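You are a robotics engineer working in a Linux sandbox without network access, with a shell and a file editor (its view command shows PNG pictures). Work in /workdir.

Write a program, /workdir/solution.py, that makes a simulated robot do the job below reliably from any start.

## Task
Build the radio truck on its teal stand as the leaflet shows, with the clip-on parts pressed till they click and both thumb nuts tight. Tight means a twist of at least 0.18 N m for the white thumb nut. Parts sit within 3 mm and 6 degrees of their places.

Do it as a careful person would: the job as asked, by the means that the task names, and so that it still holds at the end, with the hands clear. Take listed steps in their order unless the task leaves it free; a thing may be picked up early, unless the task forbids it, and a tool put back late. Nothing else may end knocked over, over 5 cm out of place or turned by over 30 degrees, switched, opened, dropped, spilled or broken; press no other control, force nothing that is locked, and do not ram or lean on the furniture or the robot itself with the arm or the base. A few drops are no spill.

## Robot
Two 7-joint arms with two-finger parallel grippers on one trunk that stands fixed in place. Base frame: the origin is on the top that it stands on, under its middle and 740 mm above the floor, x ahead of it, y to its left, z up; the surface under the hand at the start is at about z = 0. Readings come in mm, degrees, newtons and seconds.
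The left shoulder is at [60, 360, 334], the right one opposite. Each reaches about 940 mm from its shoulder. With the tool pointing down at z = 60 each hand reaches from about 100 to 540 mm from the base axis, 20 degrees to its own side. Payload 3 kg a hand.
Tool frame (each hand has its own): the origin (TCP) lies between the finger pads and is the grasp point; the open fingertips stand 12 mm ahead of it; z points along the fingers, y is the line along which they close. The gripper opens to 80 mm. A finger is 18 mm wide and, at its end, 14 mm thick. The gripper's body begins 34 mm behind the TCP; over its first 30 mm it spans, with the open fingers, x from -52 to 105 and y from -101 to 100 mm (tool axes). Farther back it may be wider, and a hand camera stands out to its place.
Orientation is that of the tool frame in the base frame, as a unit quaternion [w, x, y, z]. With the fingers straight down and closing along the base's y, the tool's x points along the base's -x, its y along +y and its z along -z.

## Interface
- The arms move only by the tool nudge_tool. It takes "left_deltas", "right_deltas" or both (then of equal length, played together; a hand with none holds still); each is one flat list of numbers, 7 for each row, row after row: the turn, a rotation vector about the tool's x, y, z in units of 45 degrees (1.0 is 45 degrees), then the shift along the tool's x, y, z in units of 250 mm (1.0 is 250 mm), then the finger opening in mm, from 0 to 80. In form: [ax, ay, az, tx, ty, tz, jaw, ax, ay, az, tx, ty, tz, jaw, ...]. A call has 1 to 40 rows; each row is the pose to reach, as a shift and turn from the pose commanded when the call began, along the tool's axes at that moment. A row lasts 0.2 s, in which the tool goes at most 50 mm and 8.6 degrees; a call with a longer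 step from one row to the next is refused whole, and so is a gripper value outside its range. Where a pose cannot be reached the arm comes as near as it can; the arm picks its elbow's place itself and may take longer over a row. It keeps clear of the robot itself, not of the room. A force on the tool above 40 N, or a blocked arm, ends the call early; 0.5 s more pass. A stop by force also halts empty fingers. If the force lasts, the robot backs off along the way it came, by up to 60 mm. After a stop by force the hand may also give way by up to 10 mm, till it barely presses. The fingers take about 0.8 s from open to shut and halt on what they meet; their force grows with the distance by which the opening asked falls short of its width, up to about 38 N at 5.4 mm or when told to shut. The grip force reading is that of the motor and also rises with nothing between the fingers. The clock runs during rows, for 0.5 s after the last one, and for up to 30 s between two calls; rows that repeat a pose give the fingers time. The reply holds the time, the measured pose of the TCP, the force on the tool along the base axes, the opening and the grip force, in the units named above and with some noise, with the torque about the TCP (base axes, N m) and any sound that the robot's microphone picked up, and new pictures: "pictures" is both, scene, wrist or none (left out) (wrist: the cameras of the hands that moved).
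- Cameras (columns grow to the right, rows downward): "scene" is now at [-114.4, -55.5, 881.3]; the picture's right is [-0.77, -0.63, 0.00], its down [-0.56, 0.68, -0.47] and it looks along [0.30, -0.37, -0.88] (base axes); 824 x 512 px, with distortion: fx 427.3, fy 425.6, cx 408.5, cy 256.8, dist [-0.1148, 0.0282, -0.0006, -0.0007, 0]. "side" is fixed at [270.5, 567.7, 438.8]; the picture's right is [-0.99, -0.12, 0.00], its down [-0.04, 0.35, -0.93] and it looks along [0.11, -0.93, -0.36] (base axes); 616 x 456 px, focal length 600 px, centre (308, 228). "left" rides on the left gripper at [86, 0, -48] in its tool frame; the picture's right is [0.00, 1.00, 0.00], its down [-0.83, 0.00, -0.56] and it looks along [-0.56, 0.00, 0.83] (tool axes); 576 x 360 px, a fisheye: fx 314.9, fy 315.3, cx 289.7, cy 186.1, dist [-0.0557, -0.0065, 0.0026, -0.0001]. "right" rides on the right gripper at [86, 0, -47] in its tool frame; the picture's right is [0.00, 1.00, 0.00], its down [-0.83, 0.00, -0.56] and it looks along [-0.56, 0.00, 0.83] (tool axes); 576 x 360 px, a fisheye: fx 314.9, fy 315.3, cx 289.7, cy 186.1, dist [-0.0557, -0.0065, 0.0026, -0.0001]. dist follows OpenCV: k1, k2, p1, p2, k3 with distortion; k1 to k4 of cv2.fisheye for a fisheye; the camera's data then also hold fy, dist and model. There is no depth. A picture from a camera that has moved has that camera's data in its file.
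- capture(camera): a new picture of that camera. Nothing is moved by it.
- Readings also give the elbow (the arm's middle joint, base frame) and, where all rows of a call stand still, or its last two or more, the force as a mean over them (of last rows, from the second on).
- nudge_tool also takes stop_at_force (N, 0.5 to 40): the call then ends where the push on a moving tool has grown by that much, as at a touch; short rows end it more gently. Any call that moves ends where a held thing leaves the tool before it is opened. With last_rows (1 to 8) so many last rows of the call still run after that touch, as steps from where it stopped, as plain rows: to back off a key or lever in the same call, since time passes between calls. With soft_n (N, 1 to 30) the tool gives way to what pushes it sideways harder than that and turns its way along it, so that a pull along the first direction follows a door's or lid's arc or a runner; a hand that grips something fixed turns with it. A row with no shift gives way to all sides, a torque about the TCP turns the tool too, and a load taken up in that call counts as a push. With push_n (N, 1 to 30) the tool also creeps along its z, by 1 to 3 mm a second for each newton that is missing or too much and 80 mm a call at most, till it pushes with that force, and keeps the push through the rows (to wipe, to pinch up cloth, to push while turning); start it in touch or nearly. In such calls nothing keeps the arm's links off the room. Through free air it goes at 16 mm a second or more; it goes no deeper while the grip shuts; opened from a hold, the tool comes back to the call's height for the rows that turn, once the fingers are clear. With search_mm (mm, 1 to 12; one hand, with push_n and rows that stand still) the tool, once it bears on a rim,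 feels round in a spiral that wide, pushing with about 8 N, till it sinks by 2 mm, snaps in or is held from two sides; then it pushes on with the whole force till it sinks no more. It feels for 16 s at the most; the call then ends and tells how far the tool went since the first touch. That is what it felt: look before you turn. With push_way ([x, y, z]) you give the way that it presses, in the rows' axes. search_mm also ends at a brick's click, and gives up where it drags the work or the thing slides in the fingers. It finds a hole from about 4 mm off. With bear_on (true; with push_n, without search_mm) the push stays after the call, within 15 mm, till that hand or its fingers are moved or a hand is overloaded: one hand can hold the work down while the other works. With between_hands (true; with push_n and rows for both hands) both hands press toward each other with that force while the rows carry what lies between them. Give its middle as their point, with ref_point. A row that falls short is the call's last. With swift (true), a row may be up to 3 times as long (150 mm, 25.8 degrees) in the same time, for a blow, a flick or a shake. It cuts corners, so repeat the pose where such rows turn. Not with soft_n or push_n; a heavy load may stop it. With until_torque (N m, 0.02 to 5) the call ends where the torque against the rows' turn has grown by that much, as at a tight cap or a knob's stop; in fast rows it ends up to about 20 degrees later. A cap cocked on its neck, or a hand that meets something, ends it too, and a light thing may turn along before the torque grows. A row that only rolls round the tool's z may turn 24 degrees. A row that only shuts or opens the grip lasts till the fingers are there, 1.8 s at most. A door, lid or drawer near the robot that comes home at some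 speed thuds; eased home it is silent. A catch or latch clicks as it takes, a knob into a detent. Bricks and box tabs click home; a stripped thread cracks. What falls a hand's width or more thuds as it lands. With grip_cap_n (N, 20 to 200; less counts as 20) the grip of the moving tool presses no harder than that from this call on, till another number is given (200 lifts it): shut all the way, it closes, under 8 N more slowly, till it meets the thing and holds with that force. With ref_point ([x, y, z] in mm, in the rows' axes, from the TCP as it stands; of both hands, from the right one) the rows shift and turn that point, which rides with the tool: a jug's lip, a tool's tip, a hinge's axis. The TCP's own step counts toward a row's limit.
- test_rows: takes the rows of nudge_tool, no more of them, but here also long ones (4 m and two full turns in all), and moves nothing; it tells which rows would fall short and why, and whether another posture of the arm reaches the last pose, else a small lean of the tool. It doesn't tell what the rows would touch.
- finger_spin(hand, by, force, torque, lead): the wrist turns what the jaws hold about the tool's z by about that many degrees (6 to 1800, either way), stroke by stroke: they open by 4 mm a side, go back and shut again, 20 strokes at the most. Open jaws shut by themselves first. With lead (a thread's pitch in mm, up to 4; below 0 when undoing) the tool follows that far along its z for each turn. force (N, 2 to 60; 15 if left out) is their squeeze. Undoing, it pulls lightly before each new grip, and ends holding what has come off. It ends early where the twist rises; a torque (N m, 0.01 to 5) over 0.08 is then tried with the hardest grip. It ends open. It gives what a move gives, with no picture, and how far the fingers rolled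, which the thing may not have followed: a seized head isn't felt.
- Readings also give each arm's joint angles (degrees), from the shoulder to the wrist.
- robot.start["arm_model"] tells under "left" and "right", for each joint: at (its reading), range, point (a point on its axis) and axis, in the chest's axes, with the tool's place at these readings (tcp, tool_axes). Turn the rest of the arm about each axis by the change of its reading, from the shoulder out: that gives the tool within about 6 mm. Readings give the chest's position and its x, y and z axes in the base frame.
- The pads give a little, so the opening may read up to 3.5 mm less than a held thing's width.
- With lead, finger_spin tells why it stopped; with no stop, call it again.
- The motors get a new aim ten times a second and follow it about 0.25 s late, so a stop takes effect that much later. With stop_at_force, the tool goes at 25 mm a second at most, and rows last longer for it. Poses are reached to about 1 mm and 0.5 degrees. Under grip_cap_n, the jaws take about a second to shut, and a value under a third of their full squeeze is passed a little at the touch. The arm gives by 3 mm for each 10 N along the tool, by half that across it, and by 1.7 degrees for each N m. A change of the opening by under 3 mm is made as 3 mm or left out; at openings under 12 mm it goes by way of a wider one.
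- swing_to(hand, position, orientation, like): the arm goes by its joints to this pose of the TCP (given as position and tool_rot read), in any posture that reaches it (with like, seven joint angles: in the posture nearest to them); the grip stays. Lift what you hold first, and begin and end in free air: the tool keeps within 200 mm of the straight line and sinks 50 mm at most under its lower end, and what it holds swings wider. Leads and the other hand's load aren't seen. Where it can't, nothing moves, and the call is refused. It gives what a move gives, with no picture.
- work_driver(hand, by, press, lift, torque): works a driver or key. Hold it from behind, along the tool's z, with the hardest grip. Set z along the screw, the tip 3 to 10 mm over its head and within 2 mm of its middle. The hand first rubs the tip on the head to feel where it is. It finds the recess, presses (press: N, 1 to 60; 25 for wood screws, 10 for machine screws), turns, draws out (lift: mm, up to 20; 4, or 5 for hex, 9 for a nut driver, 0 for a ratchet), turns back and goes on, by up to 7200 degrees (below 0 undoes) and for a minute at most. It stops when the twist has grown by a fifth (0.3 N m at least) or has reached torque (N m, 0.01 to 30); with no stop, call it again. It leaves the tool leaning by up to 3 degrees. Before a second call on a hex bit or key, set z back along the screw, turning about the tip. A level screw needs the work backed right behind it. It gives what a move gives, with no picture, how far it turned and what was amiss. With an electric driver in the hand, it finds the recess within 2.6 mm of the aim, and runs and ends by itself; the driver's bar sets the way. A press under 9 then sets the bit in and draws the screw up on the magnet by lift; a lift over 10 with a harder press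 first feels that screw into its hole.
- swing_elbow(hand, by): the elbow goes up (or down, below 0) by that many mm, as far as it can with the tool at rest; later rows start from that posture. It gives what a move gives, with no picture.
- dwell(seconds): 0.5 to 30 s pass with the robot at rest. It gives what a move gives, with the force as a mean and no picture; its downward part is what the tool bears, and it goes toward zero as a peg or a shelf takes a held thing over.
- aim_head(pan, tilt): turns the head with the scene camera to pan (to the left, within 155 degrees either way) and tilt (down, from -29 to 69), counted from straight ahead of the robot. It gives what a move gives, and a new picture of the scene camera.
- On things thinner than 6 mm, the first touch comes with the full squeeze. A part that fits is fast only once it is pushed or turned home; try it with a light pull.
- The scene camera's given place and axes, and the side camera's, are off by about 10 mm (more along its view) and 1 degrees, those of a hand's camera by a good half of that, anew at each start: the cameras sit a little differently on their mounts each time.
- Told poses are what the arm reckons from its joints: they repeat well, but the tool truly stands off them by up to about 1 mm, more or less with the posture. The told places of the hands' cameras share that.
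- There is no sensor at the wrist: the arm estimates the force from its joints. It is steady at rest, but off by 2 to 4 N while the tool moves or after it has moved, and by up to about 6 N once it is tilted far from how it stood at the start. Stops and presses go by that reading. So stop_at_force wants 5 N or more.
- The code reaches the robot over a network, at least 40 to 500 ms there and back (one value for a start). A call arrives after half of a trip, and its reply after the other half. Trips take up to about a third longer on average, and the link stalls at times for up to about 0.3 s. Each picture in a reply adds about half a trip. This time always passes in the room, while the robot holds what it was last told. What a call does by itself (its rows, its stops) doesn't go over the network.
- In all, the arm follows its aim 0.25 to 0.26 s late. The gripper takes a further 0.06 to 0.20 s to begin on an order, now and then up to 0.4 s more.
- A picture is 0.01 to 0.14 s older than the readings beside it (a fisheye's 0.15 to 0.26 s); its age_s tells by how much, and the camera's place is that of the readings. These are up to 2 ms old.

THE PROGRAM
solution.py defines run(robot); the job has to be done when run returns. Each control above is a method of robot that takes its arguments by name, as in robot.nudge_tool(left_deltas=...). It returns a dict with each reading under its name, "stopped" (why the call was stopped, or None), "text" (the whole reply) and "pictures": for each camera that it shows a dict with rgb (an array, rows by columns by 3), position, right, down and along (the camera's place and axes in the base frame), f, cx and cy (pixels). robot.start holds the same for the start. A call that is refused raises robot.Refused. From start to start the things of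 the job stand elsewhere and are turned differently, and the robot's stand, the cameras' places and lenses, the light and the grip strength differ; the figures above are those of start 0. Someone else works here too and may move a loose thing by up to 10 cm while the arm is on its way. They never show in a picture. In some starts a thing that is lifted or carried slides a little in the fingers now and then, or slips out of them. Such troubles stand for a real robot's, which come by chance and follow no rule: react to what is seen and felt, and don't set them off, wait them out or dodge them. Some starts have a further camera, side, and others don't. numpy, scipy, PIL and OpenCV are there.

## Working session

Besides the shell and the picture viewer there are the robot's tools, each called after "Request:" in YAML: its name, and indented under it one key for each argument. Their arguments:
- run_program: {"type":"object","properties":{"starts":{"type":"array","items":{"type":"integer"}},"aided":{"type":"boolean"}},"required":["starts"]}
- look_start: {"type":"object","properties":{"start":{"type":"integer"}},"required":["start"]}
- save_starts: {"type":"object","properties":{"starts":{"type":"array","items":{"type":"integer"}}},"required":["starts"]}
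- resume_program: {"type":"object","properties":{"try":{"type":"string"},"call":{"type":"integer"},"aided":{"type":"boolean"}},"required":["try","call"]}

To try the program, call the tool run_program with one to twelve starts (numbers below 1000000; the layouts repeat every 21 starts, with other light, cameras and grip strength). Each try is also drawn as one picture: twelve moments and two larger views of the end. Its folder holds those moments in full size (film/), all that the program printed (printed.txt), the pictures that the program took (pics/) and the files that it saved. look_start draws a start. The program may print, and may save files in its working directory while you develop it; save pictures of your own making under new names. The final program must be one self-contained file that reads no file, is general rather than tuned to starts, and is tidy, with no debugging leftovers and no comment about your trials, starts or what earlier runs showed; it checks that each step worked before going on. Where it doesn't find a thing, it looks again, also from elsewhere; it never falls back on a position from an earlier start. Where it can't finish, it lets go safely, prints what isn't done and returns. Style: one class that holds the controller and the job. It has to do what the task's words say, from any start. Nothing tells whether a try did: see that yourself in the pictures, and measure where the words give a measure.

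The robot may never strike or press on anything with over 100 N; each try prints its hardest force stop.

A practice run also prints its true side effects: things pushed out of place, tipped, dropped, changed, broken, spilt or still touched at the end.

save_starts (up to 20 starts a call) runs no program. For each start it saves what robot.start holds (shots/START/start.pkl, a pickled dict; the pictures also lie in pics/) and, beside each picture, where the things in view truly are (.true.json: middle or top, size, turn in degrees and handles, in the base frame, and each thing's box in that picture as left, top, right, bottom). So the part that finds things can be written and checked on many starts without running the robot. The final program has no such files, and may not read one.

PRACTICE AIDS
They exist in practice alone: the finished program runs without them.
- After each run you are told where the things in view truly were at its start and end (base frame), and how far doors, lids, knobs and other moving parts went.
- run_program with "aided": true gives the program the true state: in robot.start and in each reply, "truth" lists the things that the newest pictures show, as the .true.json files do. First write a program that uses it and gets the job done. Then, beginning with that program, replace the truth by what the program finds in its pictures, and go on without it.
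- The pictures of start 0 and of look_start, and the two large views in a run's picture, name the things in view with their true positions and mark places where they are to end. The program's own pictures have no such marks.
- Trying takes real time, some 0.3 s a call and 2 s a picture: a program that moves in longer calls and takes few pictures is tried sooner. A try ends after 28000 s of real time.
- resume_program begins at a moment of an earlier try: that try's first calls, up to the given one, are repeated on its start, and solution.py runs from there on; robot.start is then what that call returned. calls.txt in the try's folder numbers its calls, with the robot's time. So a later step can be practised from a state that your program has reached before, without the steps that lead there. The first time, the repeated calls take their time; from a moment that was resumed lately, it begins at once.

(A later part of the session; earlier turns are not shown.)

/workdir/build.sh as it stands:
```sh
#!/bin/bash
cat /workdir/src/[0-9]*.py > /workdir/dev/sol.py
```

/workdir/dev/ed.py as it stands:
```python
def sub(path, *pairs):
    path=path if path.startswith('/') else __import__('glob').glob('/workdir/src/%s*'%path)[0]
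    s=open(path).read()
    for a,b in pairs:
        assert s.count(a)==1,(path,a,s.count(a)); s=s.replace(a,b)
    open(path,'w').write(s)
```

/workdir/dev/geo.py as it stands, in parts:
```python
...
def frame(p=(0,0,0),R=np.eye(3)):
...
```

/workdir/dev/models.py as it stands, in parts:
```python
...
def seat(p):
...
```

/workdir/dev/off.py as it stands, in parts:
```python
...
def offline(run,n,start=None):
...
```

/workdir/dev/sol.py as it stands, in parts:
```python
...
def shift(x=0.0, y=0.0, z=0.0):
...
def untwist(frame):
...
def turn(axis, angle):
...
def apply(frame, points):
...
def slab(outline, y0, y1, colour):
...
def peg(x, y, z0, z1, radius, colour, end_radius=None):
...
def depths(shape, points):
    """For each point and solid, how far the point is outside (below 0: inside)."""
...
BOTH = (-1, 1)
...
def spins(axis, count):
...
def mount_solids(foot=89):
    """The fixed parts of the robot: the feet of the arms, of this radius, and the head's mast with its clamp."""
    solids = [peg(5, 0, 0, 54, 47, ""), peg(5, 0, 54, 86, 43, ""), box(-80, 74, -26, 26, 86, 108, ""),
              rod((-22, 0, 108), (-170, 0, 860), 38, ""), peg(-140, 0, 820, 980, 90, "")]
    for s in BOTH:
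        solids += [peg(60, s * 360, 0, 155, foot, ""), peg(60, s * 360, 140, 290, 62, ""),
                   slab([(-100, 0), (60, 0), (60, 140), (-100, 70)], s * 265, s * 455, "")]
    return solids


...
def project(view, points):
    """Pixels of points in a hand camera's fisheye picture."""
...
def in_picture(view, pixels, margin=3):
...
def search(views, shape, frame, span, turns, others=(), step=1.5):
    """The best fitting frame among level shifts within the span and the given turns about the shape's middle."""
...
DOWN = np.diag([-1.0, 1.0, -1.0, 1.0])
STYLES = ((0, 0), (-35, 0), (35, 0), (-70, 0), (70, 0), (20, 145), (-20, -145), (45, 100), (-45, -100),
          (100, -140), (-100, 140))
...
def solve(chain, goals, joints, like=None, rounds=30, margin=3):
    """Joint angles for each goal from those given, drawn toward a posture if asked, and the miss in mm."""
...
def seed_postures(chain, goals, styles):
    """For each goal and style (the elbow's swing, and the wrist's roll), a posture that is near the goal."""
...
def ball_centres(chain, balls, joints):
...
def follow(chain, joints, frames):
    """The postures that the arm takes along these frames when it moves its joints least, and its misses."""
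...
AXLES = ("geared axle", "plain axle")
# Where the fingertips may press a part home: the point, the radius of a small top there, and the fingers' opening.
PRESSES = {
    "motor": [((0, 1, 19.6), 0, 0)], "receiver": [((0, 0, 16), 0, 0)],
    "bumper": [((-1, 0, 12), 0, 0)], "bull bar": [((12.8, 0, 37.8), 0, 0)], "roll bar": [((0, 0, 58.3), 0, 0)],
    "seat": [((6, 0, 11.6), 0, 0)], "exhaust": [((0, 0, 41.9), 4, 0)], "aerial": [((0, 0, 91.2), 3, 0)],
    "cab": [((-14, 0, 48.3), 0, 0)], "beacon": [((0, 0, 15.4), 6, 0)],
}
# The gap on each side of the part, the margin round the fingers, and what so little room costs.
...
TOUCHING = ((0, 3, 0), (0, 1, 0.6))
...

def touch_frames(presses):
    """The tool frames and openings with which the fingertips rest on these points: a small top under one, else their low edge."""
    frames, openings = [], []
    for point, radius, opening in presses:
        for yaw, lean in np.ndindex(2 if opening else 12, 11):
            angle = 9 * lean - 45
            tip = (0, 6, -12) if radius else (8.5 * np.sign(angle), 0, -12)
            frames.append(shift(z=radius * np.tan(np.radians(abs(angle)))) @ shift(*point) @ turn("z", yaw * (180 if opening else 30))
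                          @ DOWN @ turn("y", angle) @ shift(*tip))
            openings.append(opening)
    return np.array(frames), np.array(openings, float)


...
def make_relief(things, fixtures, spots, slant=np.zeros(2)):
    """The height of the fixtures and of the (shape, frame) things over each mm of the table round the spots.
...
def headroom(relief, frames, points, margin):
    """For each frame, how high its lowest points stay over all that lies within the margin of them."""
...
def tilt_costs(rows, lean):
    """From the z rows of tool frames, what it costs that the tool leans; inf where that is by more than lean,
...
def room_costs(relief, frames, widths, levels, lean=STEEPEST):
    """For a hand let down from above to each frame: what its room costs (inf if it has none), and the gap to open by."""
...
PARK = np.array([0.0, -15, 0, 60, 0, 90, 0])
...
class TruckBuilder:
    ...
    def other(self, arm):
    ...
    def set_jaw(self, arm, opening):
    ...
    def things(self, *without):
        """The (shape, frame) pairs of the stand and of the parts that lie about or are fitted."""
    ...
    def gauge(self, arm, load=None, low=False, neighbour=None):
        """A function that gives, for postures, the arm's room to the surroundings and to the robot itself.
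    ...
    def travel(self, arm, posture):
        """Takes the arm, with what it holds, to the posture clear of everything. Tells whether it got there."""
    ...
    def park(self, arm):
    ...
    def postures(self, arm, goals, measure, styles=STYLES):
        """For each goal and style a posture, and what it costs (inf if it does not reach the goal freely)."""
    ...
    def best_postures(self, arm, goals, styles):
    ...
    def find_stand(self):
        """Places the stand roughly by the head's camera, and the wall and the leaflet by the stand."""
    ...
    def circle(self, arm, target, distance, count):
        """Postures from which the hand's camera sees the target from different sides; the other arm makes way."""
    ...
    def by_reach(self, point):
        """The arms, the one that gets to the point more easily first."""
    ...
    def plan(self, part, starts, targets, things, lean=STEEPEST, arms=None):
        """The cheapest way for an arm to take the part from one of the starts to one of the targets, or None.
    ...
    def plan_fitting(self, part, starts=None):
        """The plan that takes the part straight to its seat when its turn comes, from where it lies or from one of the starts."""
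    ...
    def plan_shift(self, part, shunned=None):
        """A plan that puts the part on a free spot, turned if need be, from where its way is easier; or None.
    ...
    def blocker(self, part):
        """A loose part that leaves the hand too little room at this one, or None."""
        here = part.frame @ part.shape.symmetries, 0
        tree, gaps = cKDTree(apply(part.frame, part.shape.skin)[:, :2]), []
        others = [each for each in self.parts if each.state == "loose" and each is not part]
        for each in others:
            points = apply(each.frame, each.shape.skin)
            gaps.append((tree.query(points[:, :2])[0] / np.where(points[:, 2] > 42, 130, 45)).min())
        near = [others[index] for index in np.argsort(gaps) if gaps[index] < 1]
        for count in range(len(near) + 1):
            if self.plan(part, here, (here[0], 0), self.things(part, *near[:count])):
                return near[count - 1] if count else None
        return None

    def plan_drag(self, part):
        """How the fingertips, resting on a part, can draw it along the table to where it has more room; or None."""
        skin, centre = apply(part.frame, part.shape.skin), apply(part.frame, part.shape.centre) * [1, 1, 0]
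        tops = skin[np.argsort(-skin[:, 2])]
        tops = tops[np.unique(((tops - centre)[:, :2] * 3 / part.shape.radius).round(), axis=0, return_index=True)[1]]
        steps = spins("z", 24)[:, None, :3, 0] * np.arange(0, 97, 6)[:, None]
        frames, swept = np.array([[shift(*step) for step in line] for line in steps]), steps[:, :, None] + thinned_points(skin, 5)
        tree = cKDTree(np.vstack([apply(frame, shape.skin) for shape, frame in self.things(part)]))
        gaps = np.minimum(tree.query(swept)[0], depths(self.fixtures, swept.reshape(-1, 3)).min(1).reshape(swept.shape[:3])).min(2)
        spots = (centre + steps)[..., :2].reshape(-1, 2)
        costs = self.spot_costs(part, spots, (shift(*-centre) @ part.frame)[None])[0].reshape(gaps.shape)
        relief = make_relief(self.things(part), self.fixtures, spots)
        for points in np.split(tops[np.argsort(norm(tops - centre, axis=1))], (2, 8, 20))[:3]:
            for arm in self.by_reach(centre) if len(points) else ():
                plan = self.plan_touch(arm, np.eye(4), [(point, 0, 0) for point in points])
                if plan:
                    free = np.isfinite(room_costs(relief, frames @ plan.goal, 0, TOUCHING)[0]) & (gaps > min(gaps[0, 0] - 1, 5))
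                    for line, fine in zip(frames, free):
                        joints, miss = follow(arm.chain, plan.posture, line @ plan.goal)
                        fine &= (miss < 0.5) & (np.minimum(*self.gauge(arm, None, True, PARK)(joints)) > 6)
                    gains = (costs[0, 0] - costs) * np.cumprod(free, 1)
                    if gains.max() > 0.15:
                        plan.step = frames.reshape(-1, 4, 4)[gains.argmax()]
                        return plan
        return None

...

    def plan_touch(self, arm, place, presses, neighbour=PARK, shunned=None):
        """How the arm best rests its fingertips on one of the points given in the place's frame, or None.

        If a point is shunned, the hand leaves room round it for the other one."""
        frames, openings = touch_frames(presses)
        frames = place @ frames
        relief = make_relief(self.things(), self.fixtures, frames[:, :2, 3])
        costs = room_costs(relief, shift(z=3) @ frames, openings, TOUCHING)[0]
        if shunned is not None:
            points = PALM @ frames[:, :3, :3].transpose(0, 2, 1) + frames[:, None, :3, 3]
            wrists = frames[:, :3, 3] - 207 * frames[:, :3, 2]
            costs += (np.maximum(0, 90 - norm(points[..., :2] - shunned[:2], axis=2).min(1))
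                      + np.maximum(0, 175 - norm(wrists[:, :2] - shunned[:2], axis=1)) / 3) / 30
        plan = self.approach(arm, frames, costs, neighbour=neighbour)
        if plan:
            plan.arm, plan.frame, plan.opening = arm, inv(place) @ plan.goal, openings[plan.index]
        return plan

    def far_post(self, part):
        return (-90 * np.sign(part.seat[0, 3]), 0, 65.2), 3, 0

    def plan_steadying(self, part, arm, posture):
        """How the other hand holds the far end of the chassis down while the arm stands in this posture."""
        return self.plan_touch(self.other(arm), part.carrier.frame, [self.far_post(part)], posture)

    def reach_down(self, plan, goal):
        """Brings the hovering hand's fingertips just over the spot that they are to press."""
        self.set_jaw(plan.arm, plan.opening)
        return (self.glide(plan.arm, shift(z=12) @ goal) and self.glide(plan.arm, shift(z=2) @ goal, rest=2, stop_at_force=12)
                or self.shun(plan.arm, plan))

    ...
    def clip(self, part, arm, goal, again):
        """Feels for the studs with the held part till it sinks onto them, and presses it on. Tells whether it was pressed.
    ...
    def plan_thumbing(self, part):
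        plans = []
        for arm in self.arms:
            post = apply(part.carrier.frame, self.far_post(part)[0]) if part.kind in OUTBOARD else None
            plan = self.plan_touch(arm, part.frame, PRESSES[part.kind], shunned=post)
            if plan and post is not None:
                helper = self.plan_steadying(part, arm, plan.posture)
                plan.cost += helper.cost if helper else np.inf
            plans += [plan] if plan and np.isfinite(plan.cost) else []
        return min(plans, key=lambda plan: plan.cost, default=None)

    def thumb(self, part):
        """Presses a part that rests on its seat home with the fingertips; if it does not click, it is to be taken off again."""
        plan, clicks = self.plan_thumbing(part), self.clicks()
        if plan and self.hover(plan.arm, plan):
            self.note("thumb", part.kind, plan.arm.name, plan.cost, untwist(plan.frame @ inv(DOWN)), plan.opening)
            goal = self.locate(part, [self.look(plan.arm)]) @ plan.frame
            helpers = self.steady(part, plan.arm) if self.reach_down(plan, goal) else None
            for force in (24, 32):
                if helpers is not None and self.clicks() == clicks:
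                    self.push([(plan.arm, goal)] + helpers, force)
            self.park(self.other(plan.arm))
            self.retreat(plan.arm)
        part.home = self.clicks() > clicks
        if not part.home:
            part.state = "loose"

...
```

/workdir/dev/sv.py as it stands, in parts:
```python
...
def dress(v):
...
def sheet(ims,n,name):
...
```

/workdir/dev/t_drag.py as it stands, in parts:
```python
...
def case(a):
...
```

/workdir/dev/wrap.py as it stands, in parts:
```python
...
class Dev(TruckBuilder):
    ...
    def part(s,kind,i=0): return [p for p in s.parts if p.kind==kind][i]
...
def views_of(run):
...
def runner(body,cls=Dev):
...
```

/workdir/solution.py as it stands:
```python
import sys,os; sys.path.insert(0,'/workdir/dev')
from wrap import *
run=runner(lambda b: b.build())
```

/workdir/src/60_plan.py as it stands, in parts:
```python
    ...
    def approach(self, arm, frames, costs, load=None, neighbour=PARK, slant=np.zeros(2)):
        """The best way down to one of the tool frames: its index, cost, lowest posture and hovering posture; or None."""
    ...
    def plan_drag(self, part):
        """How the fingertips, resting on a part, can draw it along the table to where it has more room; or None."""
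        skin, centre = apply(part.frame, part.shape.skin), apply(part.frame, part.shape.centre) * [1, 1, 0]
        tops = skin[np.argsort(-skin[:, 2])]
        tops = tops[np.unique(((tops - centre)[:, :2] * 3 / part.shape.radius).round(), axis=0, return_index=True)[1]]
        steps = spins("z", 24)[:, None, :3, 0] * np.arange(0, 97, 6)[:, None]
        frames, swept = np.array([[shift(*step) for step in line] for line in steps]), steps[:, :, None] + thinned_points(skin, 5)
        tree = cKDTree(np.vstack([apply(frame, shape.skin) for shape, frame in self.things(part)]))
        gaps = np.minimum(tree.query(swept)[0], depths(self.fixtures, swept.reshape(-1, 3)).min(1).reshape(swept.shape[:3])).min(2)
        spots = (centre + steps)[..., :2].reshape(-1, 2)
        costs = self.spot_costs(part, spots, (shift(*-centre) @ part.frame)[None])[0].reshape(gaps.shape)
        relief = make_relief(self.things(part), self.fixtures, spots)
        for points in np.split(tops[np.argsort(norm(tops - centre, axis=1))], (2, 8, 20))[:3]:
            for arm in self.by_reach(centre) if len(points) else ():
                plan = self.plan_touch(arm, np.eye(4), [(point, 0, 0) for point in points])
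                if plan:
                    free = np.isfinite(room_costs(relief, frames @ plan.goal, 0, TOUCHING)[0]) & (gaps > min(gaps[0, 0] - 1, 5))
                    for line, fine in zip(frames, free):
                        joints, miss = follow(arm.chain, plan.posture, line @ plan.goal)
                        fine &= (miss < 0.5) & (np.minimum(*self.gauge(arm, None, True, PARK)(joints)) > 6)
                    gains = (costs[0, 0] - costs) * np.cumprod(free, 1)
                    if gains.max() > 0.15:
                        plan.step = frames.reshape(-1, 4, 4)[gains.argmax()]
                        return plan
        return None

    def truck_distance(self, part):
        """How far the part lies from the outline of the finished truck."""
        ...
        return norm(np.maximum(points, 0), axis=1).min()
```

```bash
cd /workdir/dev; cat > e1.py <<'E'
from ed import *
sub('60_',('''        here = part.frame @ part.shape.symmetries, 0
        tree, gaps = cKDTree''','''        tree, gaps = cKDTree'''),
('''        near = [others[index] for index in np.argsort(gaps) if gaps[index] < 1]
        for count in range(len(near) + 1):
            if self.plan(part, here, (here[0], 0), self.things(part, *near[:count])):
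                return near[count - 1] if count else None
        return None
''','''        near, found = [others[index] for index in np.argsort(gaps) if gaps[index] < 1], None
        for each in near:
            each.state = "ignored"
            if self.plan_fitting(part) or self.plan_shift(part):
                found = each
                break
        for each in near:
            each.state = "loose"
        return found
'''),
('''                plan = self.plan_touch(arm, np.eye(4), [(point, 0, 0) for point in points])''',
'''                plan = self.plan_touch(arm, np.eye(4), touch_frames(points, 0, 36, np.arange(-57, 58, 6)))'''),
)
sub('45_',('''# Where the fingertips may press a part home: the point, the radius of a small top there, and the fingers' opening.
PRESSES = {
    "motor": [((0, 1, 19.6), 0, 0)], "receiver": [((0, 0, 16), 0, 0)],
    "bumper": [((-1, 0, 12), 0, 0)], "bull bar": [((12.8, 0, 37.8), 0, 0)], "roll bar": [((0, 0, 58.3), 0, 0)],
    "seat": [((6, 0, 11.6), 0, 0)], "exhaust": [((0, 0, 41.9), 4, 0)], "aerial": [((0, 0, 91.2), 3, 0)],
    "cab": [((-14, 0, 48.3), 0, 0)], "beacon": [((0, 0, 15.4), 6, 0)],
}''','''# Where the fingertips may press a part home: the point, and the radius of a small top there.
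PRESSES = {
    "motor": ((0, 1, 19.6), 0), "receiver": ((0, 0, 16), 0), "bumper": ((-1, 0, 12), 0), "bull bar": ((12.8, 0, 37.8), 0),
    "roll bar": ((0, 0, 58.3), 0), "seat": ((6, 0, 11.6), 0), "exhaust": ((0, 0, 41.9), 4), "aerial": ((0, 0, 91.2), 3),
    "cab": ((-14, 0, 48.3), 0), "beacon": ((0, 0, 15.4), 6),
}'''),
('''def touch_frames(presses):
    """The tool frames and openings with which the fingertips rest on these points: a small top under one, else their low edge."""
    frames, openings = [], []
    for point, radius, opening in presses:
        for yaw, lean in np.ndindex(2 if opening else 12, 11):
            angle = 9 * lean - 45
            tip = (0, 6, -12) if radius else (8.5 * np.sign(angle), 0, -12)
            frames.append(shift(z=radius * np.tan(np.radians(abs(angle)))) @ shift(*point) @ turn("z", yaw * (180 if opening else 30))
                          @ DOWN @ turn("y", angle) @ shift(*tip))
            openings.append(opening)
    return np.array(frames), np.array(openings, float)
''','''def touch_frames(points, radius, yaws=12, angles=range(-45, 46, 9)):
    """The tool frames at which the shut fingers rest on these points: a small top under one fingertip, else their low edge."""
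    leaning = [shift(z=radius * np.tan(np.radians(abs(angle)))) @ DOWN @ turn("y", angle)
               @ shift(*(0, 6) if radius else (8.5 * np.sign(angle), 0), -12) for angle in angles]
    places = np.array([shift(*point) for point in np.atleast_2d(points)])
    return (places[:, None, None] @ spins("z", yaws)[:, None] @ leaning).reshape(-1, 4, 4)
'''))
sub('75_',('''    def plan_touch(self, arm, place, presses, neighbour=PARK, shunned=None):
        """How the arm best rests its fingertips on one of the points given in the place's frame, or None.

        If a point is shunned, the hand leaves room round it for the other one."""
        frames, openings = touch_frames(presses)
        frames = place @ frames
        relief = make_relief(self.things(), self.fixtures, frames[:, :2, 3])
        costs = room_costs(relief, shift(z=3) @ frames, openings, TOUCHING)[0]
''','''    def plan_touch(self, arm, place, frames, neighbour=PARK, shunned=None):
        """How the arm best brings its shut fingers down to one of the tool frames, given in the place's frame; or None.

        If a point is shunned, the hand leaves room round it for the other one."""
        frames = place @ frames
        relief = make_relief(self.things(), self.fixtures, frames[:, :2, 3])
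        costs = room_costs(relief, shift(z=3) @ frames, 0, TOUCHING)[0]
        costs[self.dice.permutation(np.flatnonzero(np.isfinite(costs)))[150:]] = np.inf
'''),
('''            plan.arm, plan.frame, plan.opening = arm, inv(place) @ plan.goal, openings[plan.index]''','''            plan.arm, plan.frame = arm, inv(place) @ plan.goal'''),
('''        return (-90 * np.sign(part.seat[0, 3]), 0, 65.2), 3, 0''','''        return -90 * np.sign(part.seat[0, 3]), 0, 65.2'''),
('''part.carrier.frame, [self.far_post(part)], posture)''','''part.carrier.frame, touch_frames(self.far_post(part), 3), posture)'''),
('''self.set_jaw(plan.arm, plan.opening)''','''self.set_jaw(plan.arm, 0)'''),
('''self.far_post(part)[0]) if''','''self.far_post(part)) if'''),
('''part.frame, PRESSES[part.kind], shunned''','''part.frame, touch_frames(*PRESSES[part.kind]), shunned'''),
(''', untwist(plan.frame @ inv(DOWN)), plan.opening)''',''', untwist(plan.frame @ inv(DOWN)))'''))
E
../py e1.py; cd ..; ./build.sh; cd dev; cat > t_x.py <<'E'
from t_drag import *
for a in sys.argv[1:]:
    b,p=case(a); t=time.time(); b.loud=True
    o=b.blocker(p); print(a,'blocker',o and (o.kind,o.frame[:3,3]),'%.0fs'%(time.time()-t))
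    pl=b.plan_drag(p); print(' drag',pl and (pl.arm.name,pl.cost,pl.goal[:3,3],pl.goal[:3,2],pl.goal[:3,0],pl.step[:2,3]),'%.0fs'%(time.time()-t))
E
../py t_x.py 060_start5:619:11 10_10 3_1 2_12 2>&1 | cut -c1-200 | head -30
```

```text
060_start5:619:11 blocker None 0s
 drag None 2s
10_10 blocker None 0s
 drag None 1s
3_1 blocker ('aerial', array([175.  ,  21.05,   0.  ])) 6s
 drag ('right', np.float64(2.4439121222815654), array([87.68, 35.82, 33.62]), array([-0.43, -0.16, -0.89]), array([-0.84, -0.3 ,  0.45]), array([-7.76, 28.98])) 7s
2_12 blocker ('aerial', array([362.53, 210.07,  -0.3 ])) 1s
 drag None 5s
```

```bash
cd /workdir/dev; cat > t_x2.py <<'E'
from t_drag import *
for a in sys.argv[1:]:
    b,part=case(a); skin=apply(part.frame,part.shape.skin); c=apply(part.frame,part.shape.centre)*[1,1,0]
    tops = skin[np.argsort(-skin[:, 2])]
    tops = tops[np.unique(((tops - c)[:, :2] * 3 / part.shape.radius).round(), axis=0, return_index=True)[1]]
    tops=tops[np.argsort(norm(tops - c, axis=1))]; print(len(tops),norm((tops-c)[:,:2],axis=1).round())
    F=shift(z=3)@touch_frames(tops[:20],0,36,np.arange(-57,58,6)); relief=make_relief(b.things(),b.fixtures,F[:,:2,3])
    t=np.isfinite(tilt_costs(F[:,2],75)); F=F[t]
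    f=np.minimum(*(headroom(relief,F,FINGER*[1,s,1],1) for s in BOTH)); print(a,len(F),'finger',(f>0.9).sum())
    F=F[f>0.9]
    for m in (8,6,4,2,1):
        ok=headroom(relief,F,PALM,m)>3; print(' palm margin',m,ok.sum())
        if 0<ok.sum():
            G=F[ok][np.random.default_rng(0).permutation(ok.sum())[:60]]; print('   z',G[:4,:3,2].round(2).tolist(),'x',G[:4,2,0].round(2))
            for arm in b.arms:
                seeds=seed_postures(arm.chain,G,STYLES); j,ms=solve(arm.chain,np.repeat(G,len(STYLES),0),seeds,seeds,margin=5); room,robot=b.gauge(arm,None,True,PARK)(j)
                r=ms<0.5; print('   ',arm.name,'ik',r.sum(),'room',(r&(room>8)).sum(),'robot',np.sort(robot[r&(room>8)])[::-1][:100:20].round())
E
../py t_x2.py 060_start5:619:11 10_10 2>&1 | cut -c1-200 | head -50
```

```text
37 [ 2.  3.  3.  3.  5.  5.  5.  5.  7.  8. 13. 13.  9. 13.  9. 10. 10. 11. 11. 12. 12. 12. 12. 12. 13. 13. 13. 13. 13. 13. 13. 13. 13. 13. 13. 13. 13.]
060_start5:619:11 12240 finger 7657
 palm margin 8 2
   z [[-0.29, -0.35, -0.89], [-0.48, -0.4, -0.78]] x [-0.45 -0.63]
    left ik 11 room 11 robot [38.]
    right ik 1 room 1 robot [38.]
 palm margin 6 4
   z [[-0.62, 0.11, -0.78], [-0.42, -0.35, -0.84], [-0.29, -0.35, -0.89], [-0.48, -0.4, -0.78]] x [-0.63 -0.54 -0.45 -0.63]
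    left ik 21 room 21 robot [ 41. -71.]
    right ik 1 room 1 robot [38.]
 palm margin 4 15
   z [[-0.35, -0.42, -0.84], [-0.43, 0.16, -0.89], [-0.35, -0.42, -0.84], [-0.42, -0.35, -0.84]] x [-0.54 -0.45 -0.54 -0.54]
    left ik 81 room 81 robot [ 43.  28.   4. -23. -77.]
    right ik 5 room 5 robot [38.]
 palm margin 2 39
   z [[-0.42, -0.35, -0.84], [-0.48, -0.4, -0.78], [-0.61, -0.35, -0.71], [-0.35, -0.42, -0.84]] x [-0.54 -0.63  0.71 -0.54]
    left ik 216 room 198 robot [43. 34. 28. 23.  8.]
    right ik 22 room 20 robot [38.]
 palm margin 1 66
   z [[-0.51, 0.19, -0.84], [-0.35, -0.42, -0.84], [-0.61, -0.35, -0.71], [-0.61, -0.35, -0.71]] x [-0.54 -0.54  0.71  0.71]
    left ik 332 room 251 robot [43. 34. 29. 24. 21.]
    right ik 47 room 22 robot [38. 23.]
37 [ 2.  3.  3.  3.  5.  5.  5.  5.  7.  8. 13. 13. 13.  9.  9. 10. 10. 11. 11. 12. 12. 12. 12. 12. 13. 13. 13. 13. 13. 13. 13. 13. 13. 13. 13. 13. 13.]
10_10 12240 finger 52
 palm margin 8 7
   z [[-0.0, -0.84, -0.54], [-0.15, -0.83, -0.54], [-0.29, -0.79, -0.54], [0.15, -0.83, -0.54]] x [0.84 0.84 0.84 0.84]
    left ik 3 room 3 robot [6.]
    right ik 28 room 28 robot [  6. -44.]
 palm margin 6 8
   z [[0.15, -0.83, -0.54], [-0.29, -0.79, -0.54], [-0.0, -0.84, -0.54], [-0.0, -0.84, -0.54]] x [0.84 0.84 0.84 0.84]
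    left ik 3 room 3 robot [6.]
    right ik 32 room 32 robot [  6. -30.]
 palm margin 4 8
   z [[0.15, -0.83, -0.54], [-0.29, -0.79, -0.54], [-0.0, -0.84, -0.54], [-0.0, -0.84, -0.54]] x [0.84 0.84 0.84 0.84]
    left ik 3 room 3 robot [6.]
    right ik 32 room 32 robot [  6. -30.]
 palm margin 2 9
   z [[-0.29, -0.79, -0.54], [-0.15, -0.83, -0.54], [0.15, -0.83, -0.54], [-0.0, -0.78, -0.63]] x [0.84 0.84 0.84 0.78]
    left ik 4 room 4 robot [6.]
    right ik 36 room 36 robot [  6. -29.]
 palm margin 1 12
   z [[0.13, -0.77, -0.63], [0.15, -0.83, -0.54], [-0.0, -0.78, -0.63], [-0.29, -0.79, -0.54]] x [0.78 0.84 0.78 0.84]
    left ik 12 room 12 robot [6.]
    right ik 48 room 48 robot [ 12. -25. -44.]
```

```bash
cd /workdir/dev; cat > t_x3.py <<'E'
from off import *
from sv import sheet
vs=[dress(v) for v in views_of('058_start10')]
b=offline('058_start10',int(glob.glob('/workdir/runs/058_start10/state*.pkl')[0].split('state')[-1][:-4]))
for v in vs: v.frame=v.told@b.arms[v.hand=='right'].correction
t=np.array([30,-270,30.]); out=[]
for v in sorted(vs,key=lambda v:norm(v.frame[:3,3]-t)):
    p=project(v,t[None])
    if in_picture(v,p,40)[0] and len(out)<4:
        im=cv2.resize(v.rgb,None,fx=1.3,fy=1.3); im=np.clip(im*1.4,0,255).astype(np.uint8); print(v.frame[:3,3])
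        for z,r in ((0,72),(0,89),(140,60)):
            for q in project(v,np.array([[60+r*np.cos(a),-360+r*np.sin(a),z] for a in np.linspace(0,6.28,60)])): cv2.circle(im,tuple((q*1.3).astype(int).tolist()),1,(255,0,0) if r==89 else (0,255,0),-1)
        for q in project(v,np.array([[x,-265,0] for x in range(-100,61,10)])): cv2.circle(im,tuple((q*1.3).astype(int).tolist()),1,(0,0,255),-1)
        out.append(im)
sheet(out,2,'/workdir/m1.png')
E
../py t_x3.py 2>&1 | tail -5 | cut -c1-200
```

```text
[ 129.84 -149.06  337.99]
[ 263.3  -145.14  327.45]
[ 39.77  -2.86 340.54]
[120.76  32.47 339.77]
```

View /workdir/m1.png

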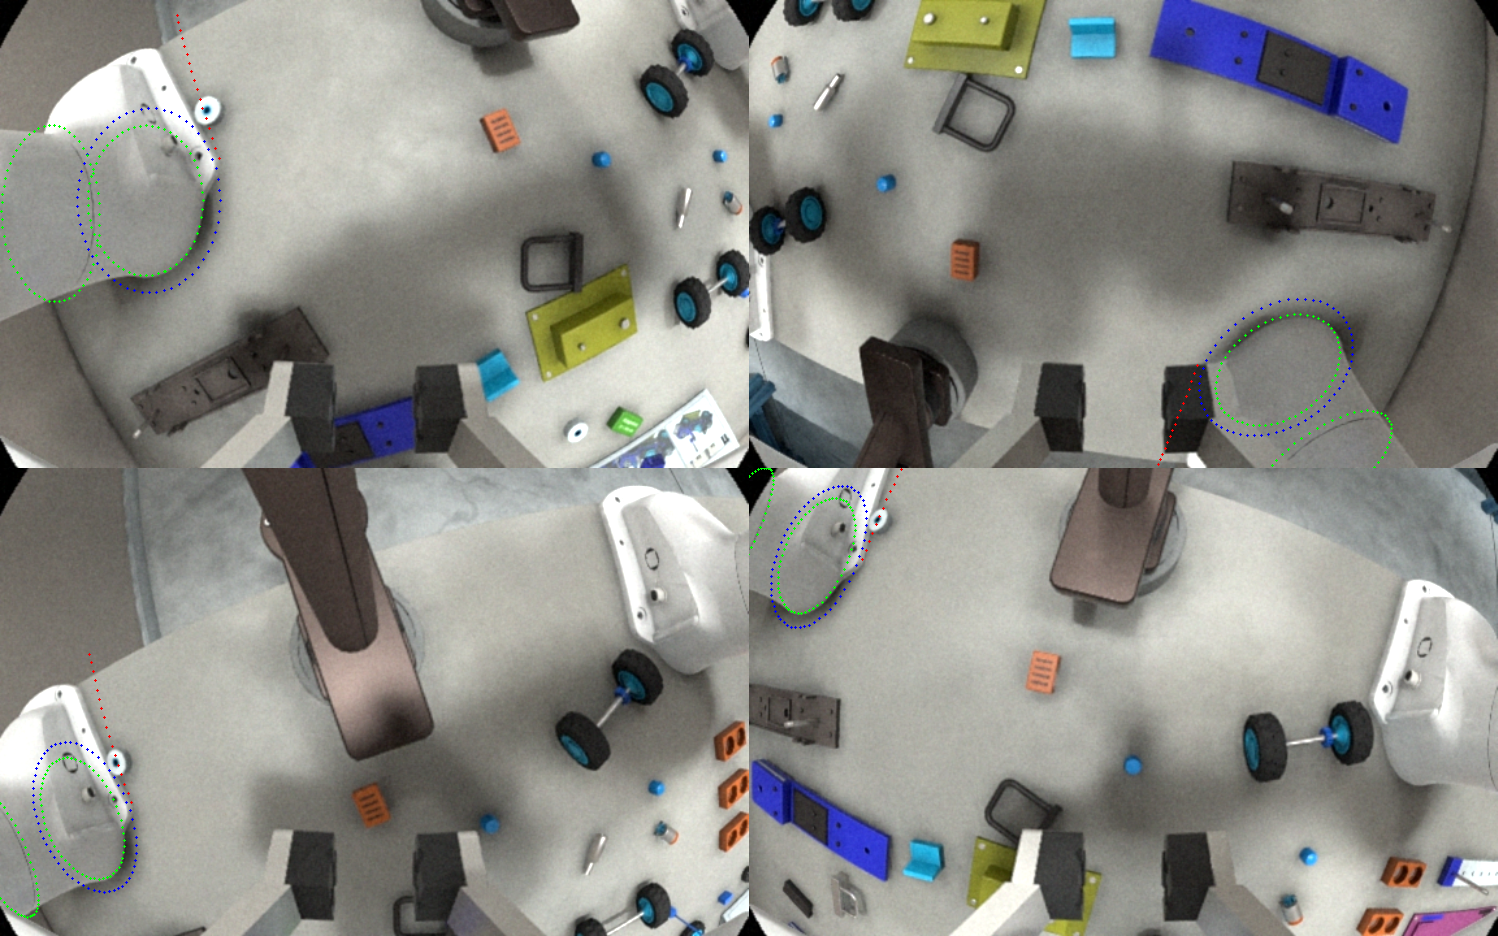

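```bash
cd /workdir; cat > dev/x_probe.py <<'E'
import sys,os; sys.path.insert(0,'/workdir/dev')
from wrap import *
import re
def body(b):
    b.find_stand(); L,R=b.arms
    b.park(R); b.park(L); c=(60,-360); arm=L
    for a,head in ((113,80),(135,80),(90,80),(60,60),(25,25),(0,10)):
        out=turn('z',a)[:3,0]; far=170
        F=lambda r,z,lean,yaw:shift(c[0]+r*out[0],c[1]+r*out[1],z)@turn('z',head)@turn('y',lean)@turn('z',180+yaw)@DOWN
        for yaw,tests in ((180,[(65,z) for z in (5,25,60,100,140)]+[(57,25),(50,20),(44,12)]),(0,[(20,12),(30,25)])):
            j,cost=b.best_postures(arm,(shift(*120*turn('z',head)[:3,0])@F(130,240,45,yaw))[None],STYLES)
            if not np.isfinite(cost[0]): print(a,yaw,'no posture'); continue
            arm.jaw=0.
            if not b.travel(arm,j[0]): print('no travel'); continue
            res=[]
            for lean,z in tests:
                rs=far-3*np.arange(39); steps=[untwist(inv(arm.aim)@F(r,z,lean,yaw)) for r in rs]
                t=b.robot.test_rows(**{arm.name+'_deltas':[float(v) for s in steps for v in (*s[3:]/45,*s[:3]/250,0.)]})['text']
                m=re.search(r'\(row (\d+): ([^;]*)',t); res.append('%d/z%d:%s%s'%(lean,z,m and rs[int(m.group(1))-1],'' if not m or 'body' in m.group(2) else '('+m.group(2)[-22:]+')'))
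            print(a,head,'cam top' if yaw else 'cam out',' '.join(res))
run=runner(body)
E
cp dev/x_probe.py solution.py
```

```text
(no output)
```

Request:
run_program:
  starts: [10]
  aided: true

```text
start 10: the program ran to its end; ended at 59 s after 56 calls; force stops 0; side effects: none; picture: runs/061_start10/film.png
truly, at the start (base frame, mm): truck chassis middle [247.0, -359.0, 33.0], turned -81.0 degrees; truck battery middle [477.0, 31.0, 9.0], turned 41.0 degrees; plain axle middle [358.0, 174.0, 27.0], turned 178.0 degrees; geared axle middle [119.0, 196.0, 27.0], turned 22.0 degrees; truck body middle [346.0, -268.0, 18.0], turned -91.0 degrees; spare wheel middle [500.0, 310.0, 9.0], turned -143.0 degrees; truck motor middle [283.0, 253.0, 10.0], turned 130.0 degrees; radio receiver middle [125.0, -32.0, 8.0], turned -87.0 degrees; truck bumper middle [499.0, -318.0, 7.0], turned 161.0 degrees; bull bar middle [431.0, -208.0, 13.0], turned 91.0 degrees; white thumb nut middle [446.0, -35.0, 7.0], turned 172.0 degrees; white thumb nut middle [16.0, -257.0, 7.0], turned 1.0 degrees; truck seat middle [325.0, -107.0, 17.0], turned -168.0 degrees; roll bar middle [250.0, -25.0, 6.0], turned -108.0 degrees; truck aerial middle [408.0, 260.0, 46.0], turned -88.0 degrees; exhaust stack middle [259.0, 156.0, 7.0], turned -38.0 degrees
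truly, at the end (base frame, mm): truck chassis middle [247.0, -359.0, 33.0], turned -81.0 degrees; truck battery middle [477.0, 31.0, 9.0], turned 41.0 degrees; plain axle middle [358.0, 174.0, 27.0], turned 178.0 degrees; geared axle middle [119.0, 196.0, 27.0], turned 22.0 degrees; truck body middle [346.0, -268.0, 18.0], turned -91.0 degrees; spare wheel middle [500.0, 310.0, 9.0], turned -143.0 degrees; truck motor middle [283.0, 253.0, 10.0], turned 130.0 degrees; radio receiver middle [125.0, -32.0, 8.0], turned -87.0 degrees; truck bumper middle [499.0, -318.0, 7.0], turned 161.0 degrees; bull bar middle [431.0, -208.0, 13.0], turned 91.0 degrees; white thumb nut middle [446.0, -35.0, 7.0], turned 172.0 degrees; white thumb nut middle [16.0, -257.0, 7.0], turned 1.0 degrees; truck seat middle [325.0, -107.0, 17.0], turned -168.0 degrees; roll bar middle [250.0, -25.0, 6.0], turned -108.0 degrees; truck aerial middle [408.0, 260.0, 46.0], turned -88.0 degrees; exhaust stack middle [259.0, 156.0, 7.0], turned -38.0 degrees
113 180 no posture
113 0 no posture
135 180 no posture
135 0 no posture
90 80 cam top 65/z5:170 65/z25:104 65/z60:116 65/z100:116 65/z140:116 57/z25:170 50/z20:125 44/z12:134
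90 80 cam out 20/z12:134(uld meet the other arm) 30/z25:125
60 60 cam top 65/z5:95 65/z25:104 65/z60:116 65/z100:116 65/z140:116 57/z25:110 50/z20:125 44/z12:134
60 60 cam out 20/z12:134 30/z25:122(uld meet the other arm)
25 25 cam top 65/z5:95 65/z25:104 65/z60:113 65/z100:116 65/z140:116 57/z25:110 50/z20:125 44/z12:134
25 25 cam out 20/z12:134 30/z25:122
0 10 cam top 65/z5:170(the arm is stretched) 65/z25:104 65/z60:116 65/z100:116 65/z140:116 57/z25:110 50/z20:122 44/z12:134
0 10 cam out 20/z12:134 30/z25:122
calls 56 35 s cpu 5 MB 201
```

```bash
cd /workdir/dev
cat > e1.py <<'E'
from ed import *
sub('20_',('''        solids += [peg(60, s * 360, 0, 155, foot, ""), peg(60, s * 360, 140, 290, 62, ""),
                   slab([(-100, 0), (60, 0), (60, 140), (-100, 70)], s * 265, s * 455, "")]''',
'''        heel = [(x, s * 360 + t * y, z) for t in BOTH for x, y, top in ((62, 96, 12), (-95, 72, 12), (60, 64, 140), (-95, 52, 80))
                for z in (0, top)]
        solids += [peg(60, s * 360, 0, 155, foot, ""), peg(60, s * 360, 140, 290, 62, ""), (np.array(heel, float), "")]'''))
E
../py e1.py; cd ..; ./build.sh; cd dev; cat >> t_x2.py <<'E'
    ok=np.isfinite(room_costs(relief,F,0,TOUCHING)[0]); arm=b.arms[0]; G=shift(z=-3)@F[ok][:6]
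    for arm in b.arms:
      low,high=b.gauge(arm,None,True,PARK),b.gauge(arm,None,False,PARK); J,C=b.postures(arm,G,low)
      for g,j,c in zip(G,J,C):
        if np.isfinite(c.min()):
            line,miss=follow(arm.chain,j[c.argmin()],[shift(z=r)@g for r in range(15,250,30)]); print(arm.name,g[:3,2],'%.1f'%c.min(),'miss',miss.max().round(1),'low',*[x.round().astype(int) for x in low(line)],'high',*[x.round().astype(int) for x in high(line)])
    pl=b.plan_drag(part); print(' drag',pl and (pl.arm.name,pl.cost,pl.goal[:3,3],pl.goal[:3,2],pl.goal[:3,0],pl.step[:2,3]))
E
sed -i 's/for m in (8,6,4,2,1)/for m in (8,)/' t_x2.py; ../py t_x2.py 060_start5:619:11 10_10 2>&1 | cut -c1-220 | head -50
```

```text
37 [ 2.  3.  3.  3.  5.  5.  5.  5.  7.  8. 13. 13.  9. 13.  9. 10. 10. 11. 11. 12. 12. 12. 12. 12. 13. 13. 13. 13. 13. 13. 13. 13. 13. 13. 13. 13. 13.]
060_start5:619:11 12240 finger 7657
 palm margin 8 2
   z [[-0.29, -0.35, -0.89], [-0.48, -0.4, -0.78]] x [-0.45 -0.63]
    left ik 11 room 11 robot [38.]
    right ik 1 room 1 robot [38.]
left [-0.29 -0.35 -0.89] 1.2 miss 0.0 low [ 32 108 138 168 198 228 258 288] [38 24 15 11 14 21  7  0] high [-62 -32  -2  28  58  88 118 148] [ 8  8  8  8  8 21  7  0]
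left [-0.48 -0.4  -0.78] 1.6 miss 0.0 low [ 21  94 124 154 184 214 244 274] [35 24 19 20 26 32 19 13] high [-82 -52 -22   8  38  68  98 128] [ 8  8  8  8  8 22 19 13]
right [-0.29 -0.35 -0.89] 2.0 miss 301.9 low [ 32 104 126 149 174 205 240 278] [ 38  41  44  54  72  88 110 127] high [-62 -38 -19   1  21  48  81 119] [  8  12  18  33  52  67  90 116]
 drag None
37 [ 2.  3.  3.  3.  5.  5.  5.  5.  7.  8. 13. 13. 13.  9.  9. 10. 10. 11. 11. 12. 12. 12. 12. 12. 13. 13. 13. 13. 13. 13. 13. 13. 13. 13. 13. 13. 13.]
10_10 12240 finger 1688
 palm margin 8 74
   z [[0.42, -0.73, -0.54], [0.42, -0.73, -0.54], [-0.0, -0.84, -0.54], [-0.0, -0.84, -0.54]] x [0.84 0.84 0.84 0.84]
    left ik 161 room 148 robot [  9.  -3. -20. -31. -47.]
    right ik 200 room 200 robot [  9.   6.   4.   0. -15.]
 drag None
```

```bash
cd /workdir/dev; cat > t_x2.py <<'E'
from t_drag import *
for a in sys.argv[1:]:
    b,part=case(a); skin=apply(part.frame,part.shape.skin); c=apply(part.frame,part.shape.centre)*[1,1,0]
    tops = skin[np.argsort(-skin[:, 2])]
    tops = tops[np.unique(((tops - c)[:, :2] * 3 / part.shape.radius).round(), axis=0, return_index=True)[1]]
    tops=tops[np.argsort(norm(tops - c, axis=1))]
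    F=shift(z=3)@touch_frames(tops[:20],0,36,np.arange(-57,58,6)); relief=make_relief(b.things(),b.fixtures,F[:,:2,3])
    ok=np.isfinite(room_costs(relief,F,0,TOUCHING)[0]); G=shift(z=-3)@F[ok]
    print(sorted(set((int(np.degrees(np.arctan2(-g[1,2],-g[0,2])).round()),int(np.degrees(np.arccos(-g[2,2])).round()),int(np.sign(g[2,0]))) for g in G)))
    for arm in b.arms:
        seeds=seed_postures(arm.chain,G,STYLES); j,ms=solve(arm.chain,np.repeat(G,len(STYLES),0),seeds,seeds,margin=5); room,robot=b.gauge(arm,None,True,PARK)(j)
        for i in np.argsort(-np.where((ms<0.5)&(room>8),robot,-99))[:3]:
            C=ball_centres(arm.chain,arm.balls,j[i])[0]; o=b.other(arm); fixed=ball_centres(o.chain,o.balls,PARK)[0]; B=arm.balls
            d1=(cdist(C,fixed)-o.balls.radius-10).min(1)-B.radius; D=depths(b.mounts,C); d2=D.min(1)-B.radius+np.where((B.link<6)|(B.radius>45),0,30); d1[B.link<2]=d2[B.link<2]=999
            print(arm.name,G[i//11][:3,2],'robot %.0f'%robot[i],j[i].round(),'other',d1.argmin(),d1.min().round(),'mount',d2.argmin(),D[d2.argmin()].argmin(),d2.min().round(),C[d2.argmin()].round())
E
../py t_x2.py 10_10 2>&1 | cut -c1-260 | head -50
```

```text
[(70, 57, 1), (80, 39, -1), (80, 57, 1), (90, 39, -1), (90, 57, 1), (100, 39, -1), (100, 51, 1), (100, 57, 1), (110, 39, -1), (110, 51, 1), (110, 57, 1), (120, 39, -1), (120, 51, 1), (120, 57, 1)]
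left [ 0.39 -0.67 -0.63] robot 9 [156.  73. -51. 101. 157.  -5. 104.] other 19 105.0 mount 15 3 9.0 [-88. -83. 182.]
left [ 0.39 -0.67 -0.63] robot 9 [157.  74. -51. 102. 149.  -4. 114.] other 19 105.0 mount 15 3 9.0 [-88. -83. 182.]
left [ 0.39 -0.67 -0.63] robot 4 [  69.   42.   29.  120. -127.   48.  -38.] other 14 103.0 mount 15 3 4.0 [-84. -80. 182.]
right [ 0.39 -0.67 -0.63] robot 9 [ 23. -48. 122. 163.  53.  71. -42.] other 15 309.0 mount 15 3 9.0 [-88. -83. 182.]
right [ 0.39 -0.67 -0.63] robot 9 [157.  20. -31. 167.  16.  49. -14.] other 15 309.0 mount 15 3 9.0 [-88. -83. 182.]
right [ 0.39 -0.67 -0.63] robot 9 [ 79.  20.  31. 166. -21.  50.  14.] other 7 278.0 mount 15 3 9.0 [-88. -83. 182.]
```

```bash
cd /workdir/dev; cat > t_x2.py <<'E'
from t_drag import *
for a in sys.argv[1:]:
    b,part=case(a); c=apply(part.frame,part.shape.centre)*[1,1,0]
    pts=np.array([c+[x,y,13.6] for x in (-7,0,7) for y in (0,7,10)]); pts=pts[norm((pts-c)[:,:2],axis=1)<10.5]
    F=shift(z=3)@touch_frames(pts,0,72,np.arange(-66,67,3)); relief=make_relief(b.things(),b.fixtures,F[:,:2,3])
    ok=np.isfinite(room_costs(relief,F,0,TOUCHING)[0]); G=shift(z=-3)@F[ok]
    key=[(int(np.degrees(np.arctan2(-g[1,2],-g[0,2])).round()),int(np.sign(g[2,0]))) for g in G]
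    for k in sorted(set(key)):
      H=G[[x==k for x in key]]; s=str(k)+' n%d'%len(H)
      for arm in b.arms:
        seeds=seed_postures(arm.chain,H,STYLES); j,ms=solve(arm.chain,np.repeat(H,len(STYLES),0),seeds,seeds,margin=5); room,robot=b.gauge(arm,None,True,PARK)(j)
        r=np.where((ms<0.5)&(room>8),robot,-99); i=r.argmax()
        C=ball_centres(arm.chain,arm.balls,j[i])[0]; B=arm.balls; D=depths(b.mounts,C); d2=D.min(1)-B.radius+np.where((B.link<6)|(B.radius>45),0,30); d2[B.link<2]=999
        s+=' | %s %.0f lean %.0f ball %d solid %d %s'%(arm.name,r[i],np.degrees(np.arccos(-H[i//11][2,2])),d2.argmin(),D[d2.argmin()].argmin(),C[d2.argmin()].round())
      print(s)
E
../py t_x2.py 10_10 2>&1 | cut -c1-200 | head -50
```

```text
(60, 1) n5 | left 9 lean 60 ball 15 solid 2 [133. -62. 149.] | right 9 lean 60 ball 15 solid 2 [133. -62. 150.]
(65, 1) n11 | left 14 lean 54 ball 15 solid 2 [ 96. -67. 172.] | right 14 lean 54 ball 15 solid 2 [ 96. -67. 172.]
(70, -1) n1 | left 21 lean 39 ball 35 solid 7 [  59. -255.   36.] | right -99 lean 39 ball 13 solid 3 [ -48. -102.  267.]
(70, 1) n14 | left 14 lean 54 ball 15 solid 2 [ 79. -60. 172.] | right 14 lean 54 ball 15 solid 2 [ 79. -60. 172.]
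(75, -1) n4 | left 24 lean 39 ball 35 solid 7 [  59. -252.   36.] | right -99 lean 39 ball 16 solid 3 [ 28. -70. 204.]
(75, 1) n15 | left -99 lean 57 ball 13 solid 2 [-26.  -3.  98.] | right 13 lean 54 ball 16 solid 1 [ 58. -96. 140.]
(80, -1) n6 | left -25 lean 36 ball 14 solid 3 [-25. -71. 160.] | right -99 lean 39 ball 15 solid 3 [ 23. -44. 248.]
(80, 1) n16 | left -99 lean 57 ball 12 solid 3 [-30.  -1. 159.] | right 4 lean 54 ball 16 solid 1 [ 45. -93. 140.]
(85, -1) n6 | left -50 lean 36 ball 11 solid 3 [-42. -28. 277.] | right -99 lean 39 ball 15 solid 3 [  9. -44. 247.]
(85, 1) n16 | left -99 lean 57 ball 11 solid 3 [-46.  -2. 219.] | right -5 lean 54 ball 15 solid 3 [ 35. -49. 172.]
(90, -1) n6 | left -43 lean 36 ball 11 solid 3 [-68. -35. 277.] | right -99 lean 39 ball 15 solid 3 [ -5. -46. 246.]
(90, 1) n18 | left -18 lean 51 ball 13 solid 2 [106. -33.  97.] | right -13 lean 54 ball 15 solid 3 [ 24. -48. 172.]
(95, -1) n7 | left 6 lean 36 ball 8 solid 3 [ 15. -24. 493.] | right -99 lean 39 ball 15 solid 3 [-23. -48. 251.]
(95, 1) n19 | left -31 lean 51 ball 13 solid 2 [ 93. -30. 103.] | right -23 lean 51 ball 15 solid 3 [ -0. -54. 182.]
(100, -1) n7 | left -2 lean 36 ball 8 solid 3 [ -1. -22. 491.] | right -99 lean 39 ball 15 solid 3 [-38. -51. 251.]
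(100, 1) n21 | left -44 lean 51 ball 13 solid 2 [ 80. -28. 109.] | right -27 lean 51 ball 15 solid 3 [-24. -59. 182.]
(105, -1) n9 | left 8 lean 33 ball 13 solid 2 [ 69. -60. 166.] | right -99 lean 39 ball 15 solid 3 [-52. -55. 250.]
(105, 1) n21 | left -25 lean 51 ball 15 solid 3 [-40. -63. 182.] | right -25 lean 51 ball 15 solid 3 [-40. -63. 182.]
(110, -1) n7 | left 8 lean 36 ball 13 solid 2 [ 55. -61. 166.] | right -99 lean 39 ball 15 solid 3 [-62. -60. 245.]
(110, 1) n23 | left -17 lean 51 ball 15 solid 3 [-57. -68. 182.] | right -17 lean 54 ball 15 solid 3 [-59. -67. 172.]
(115, -1) n7 | left 12 lean 36 ball 13 solid 2 [ 51. -59. 170.] | right -99 lean 39 ball 15 solid 3 [-76. -66. 244.]
(115, 1) n22 | left -4 lean 54 ball 15 solid 3 [-76. -74. 172.] | right -4 lean 54 ball 15 solid 3 [-76. -74. 172.]
(120, 1) n21 | left 11 lean 54 ball 15 solid 3 [-92. -82. 172.] | right 11 lean 54 ball 15 solid 3 [-92. -82. 172.]
(125, 1) n8 | left 17 lean 51 ball 15 solid 3 [-95. -88. 182.] | right 17 lean 51 ball 15 solid 3 [-95. -88. 182.]
```

```bash
cd /workdir/dev; cat > e1.py <<'E'
from ed import *
import re
s=open('/workdir/src/60_plan.py').read()
a=s.index('        relief = make_relief(self.things(part), self.fixtures, spots)\n        for points'); z=s.index('    def truck_distance')
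s=s[:a]+'''        path, around = (make_relief(things, self.fixtures, spots) for things in (self.things(part), self.things()))
        for points in np.array_split(tops[np.argsort(norm(tops - centre, axis=1))][:18], (2, 8))[:1 + (len(tops) > 2) + (len(tops) > 8)]:
            touches = touch_frames(points, 0, 72, range(-60, 61, 3))
            rooms = room_costs(around, shift(z=3) @ touches, 0, TOUCHING)[0]
            order = np.argsort(rooms * self.dice.uniform(0.3, 1, len(rooms)))[:min(240, np.isfinite(rooms).sum())]
            for batch, arm in [(order[first:first + 24], arm) for first in range(0, len(order), 24) for arm in self.by_reach(centre)]:
                plan = self.approach(arm, touches[batch], rooms[batch])
                if plan:
                    free = np.isfinite(room_costs(path, frames @ plan.goal, 0, TOUCHING)[0]) & (gaps > min(gaps[0, 0] - 1, 5))
                    measure = self.gauge(arm, None, True, PARK)
                    for line, fine in zip(frames, free):
                        joints, miss = follow(arm.chain, plan.posture, line @ plan.goal)
                        fine &= (miss < 0.5) & (np.minimum(*measure(joints)) > 6)
                    gains = (costs[0, 0] - costs) * np.cumprod(free, 1)
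                    if gains.max() > 0.15:
                        plan.arm, plan.step = arm, frames.reshape(-1, 4, 4)[gains.argmax()]
                        return plan
        return None

'''+s[z:]
open('/workdir/src/60_plan.py','w').write(s)
sub('75_',('''        costs[self.dice.permutation(np.flatnonzero(np.isfinite(costs)))[150:]] = np.inf
''',''))
E
../py e1.py; cd ..; ./build.sh; cd dev;  ../py t_x.py 060_start5:619:11 10_10 3_1 2>&1 | cut -c1-200 | head -30
```

```text
060_start5:619:11 blocker None 0s
 drag None 2s
10_10 blocker None 0s
 drag ('left', np.float64(2.471995999375218), array([  13.73, -249.  ,   28.35]), array([ 0.19, -0.51, -0.84]), array([-0.29,  0.79, -0.54]), array([67.88, 67.88])) 3s
3_1 blocker ('aerial', array([175.  ,  21.05,   0.  ])) 6s
 drag ('left', np.float64(2.714784526410865), array([88.49, 40.06, 32.38]), array([-0.43, -0.16, -0.89]), array([-0.84, -0.3 ,  0.45]), array([-3.11, 11.59])) 7s
```

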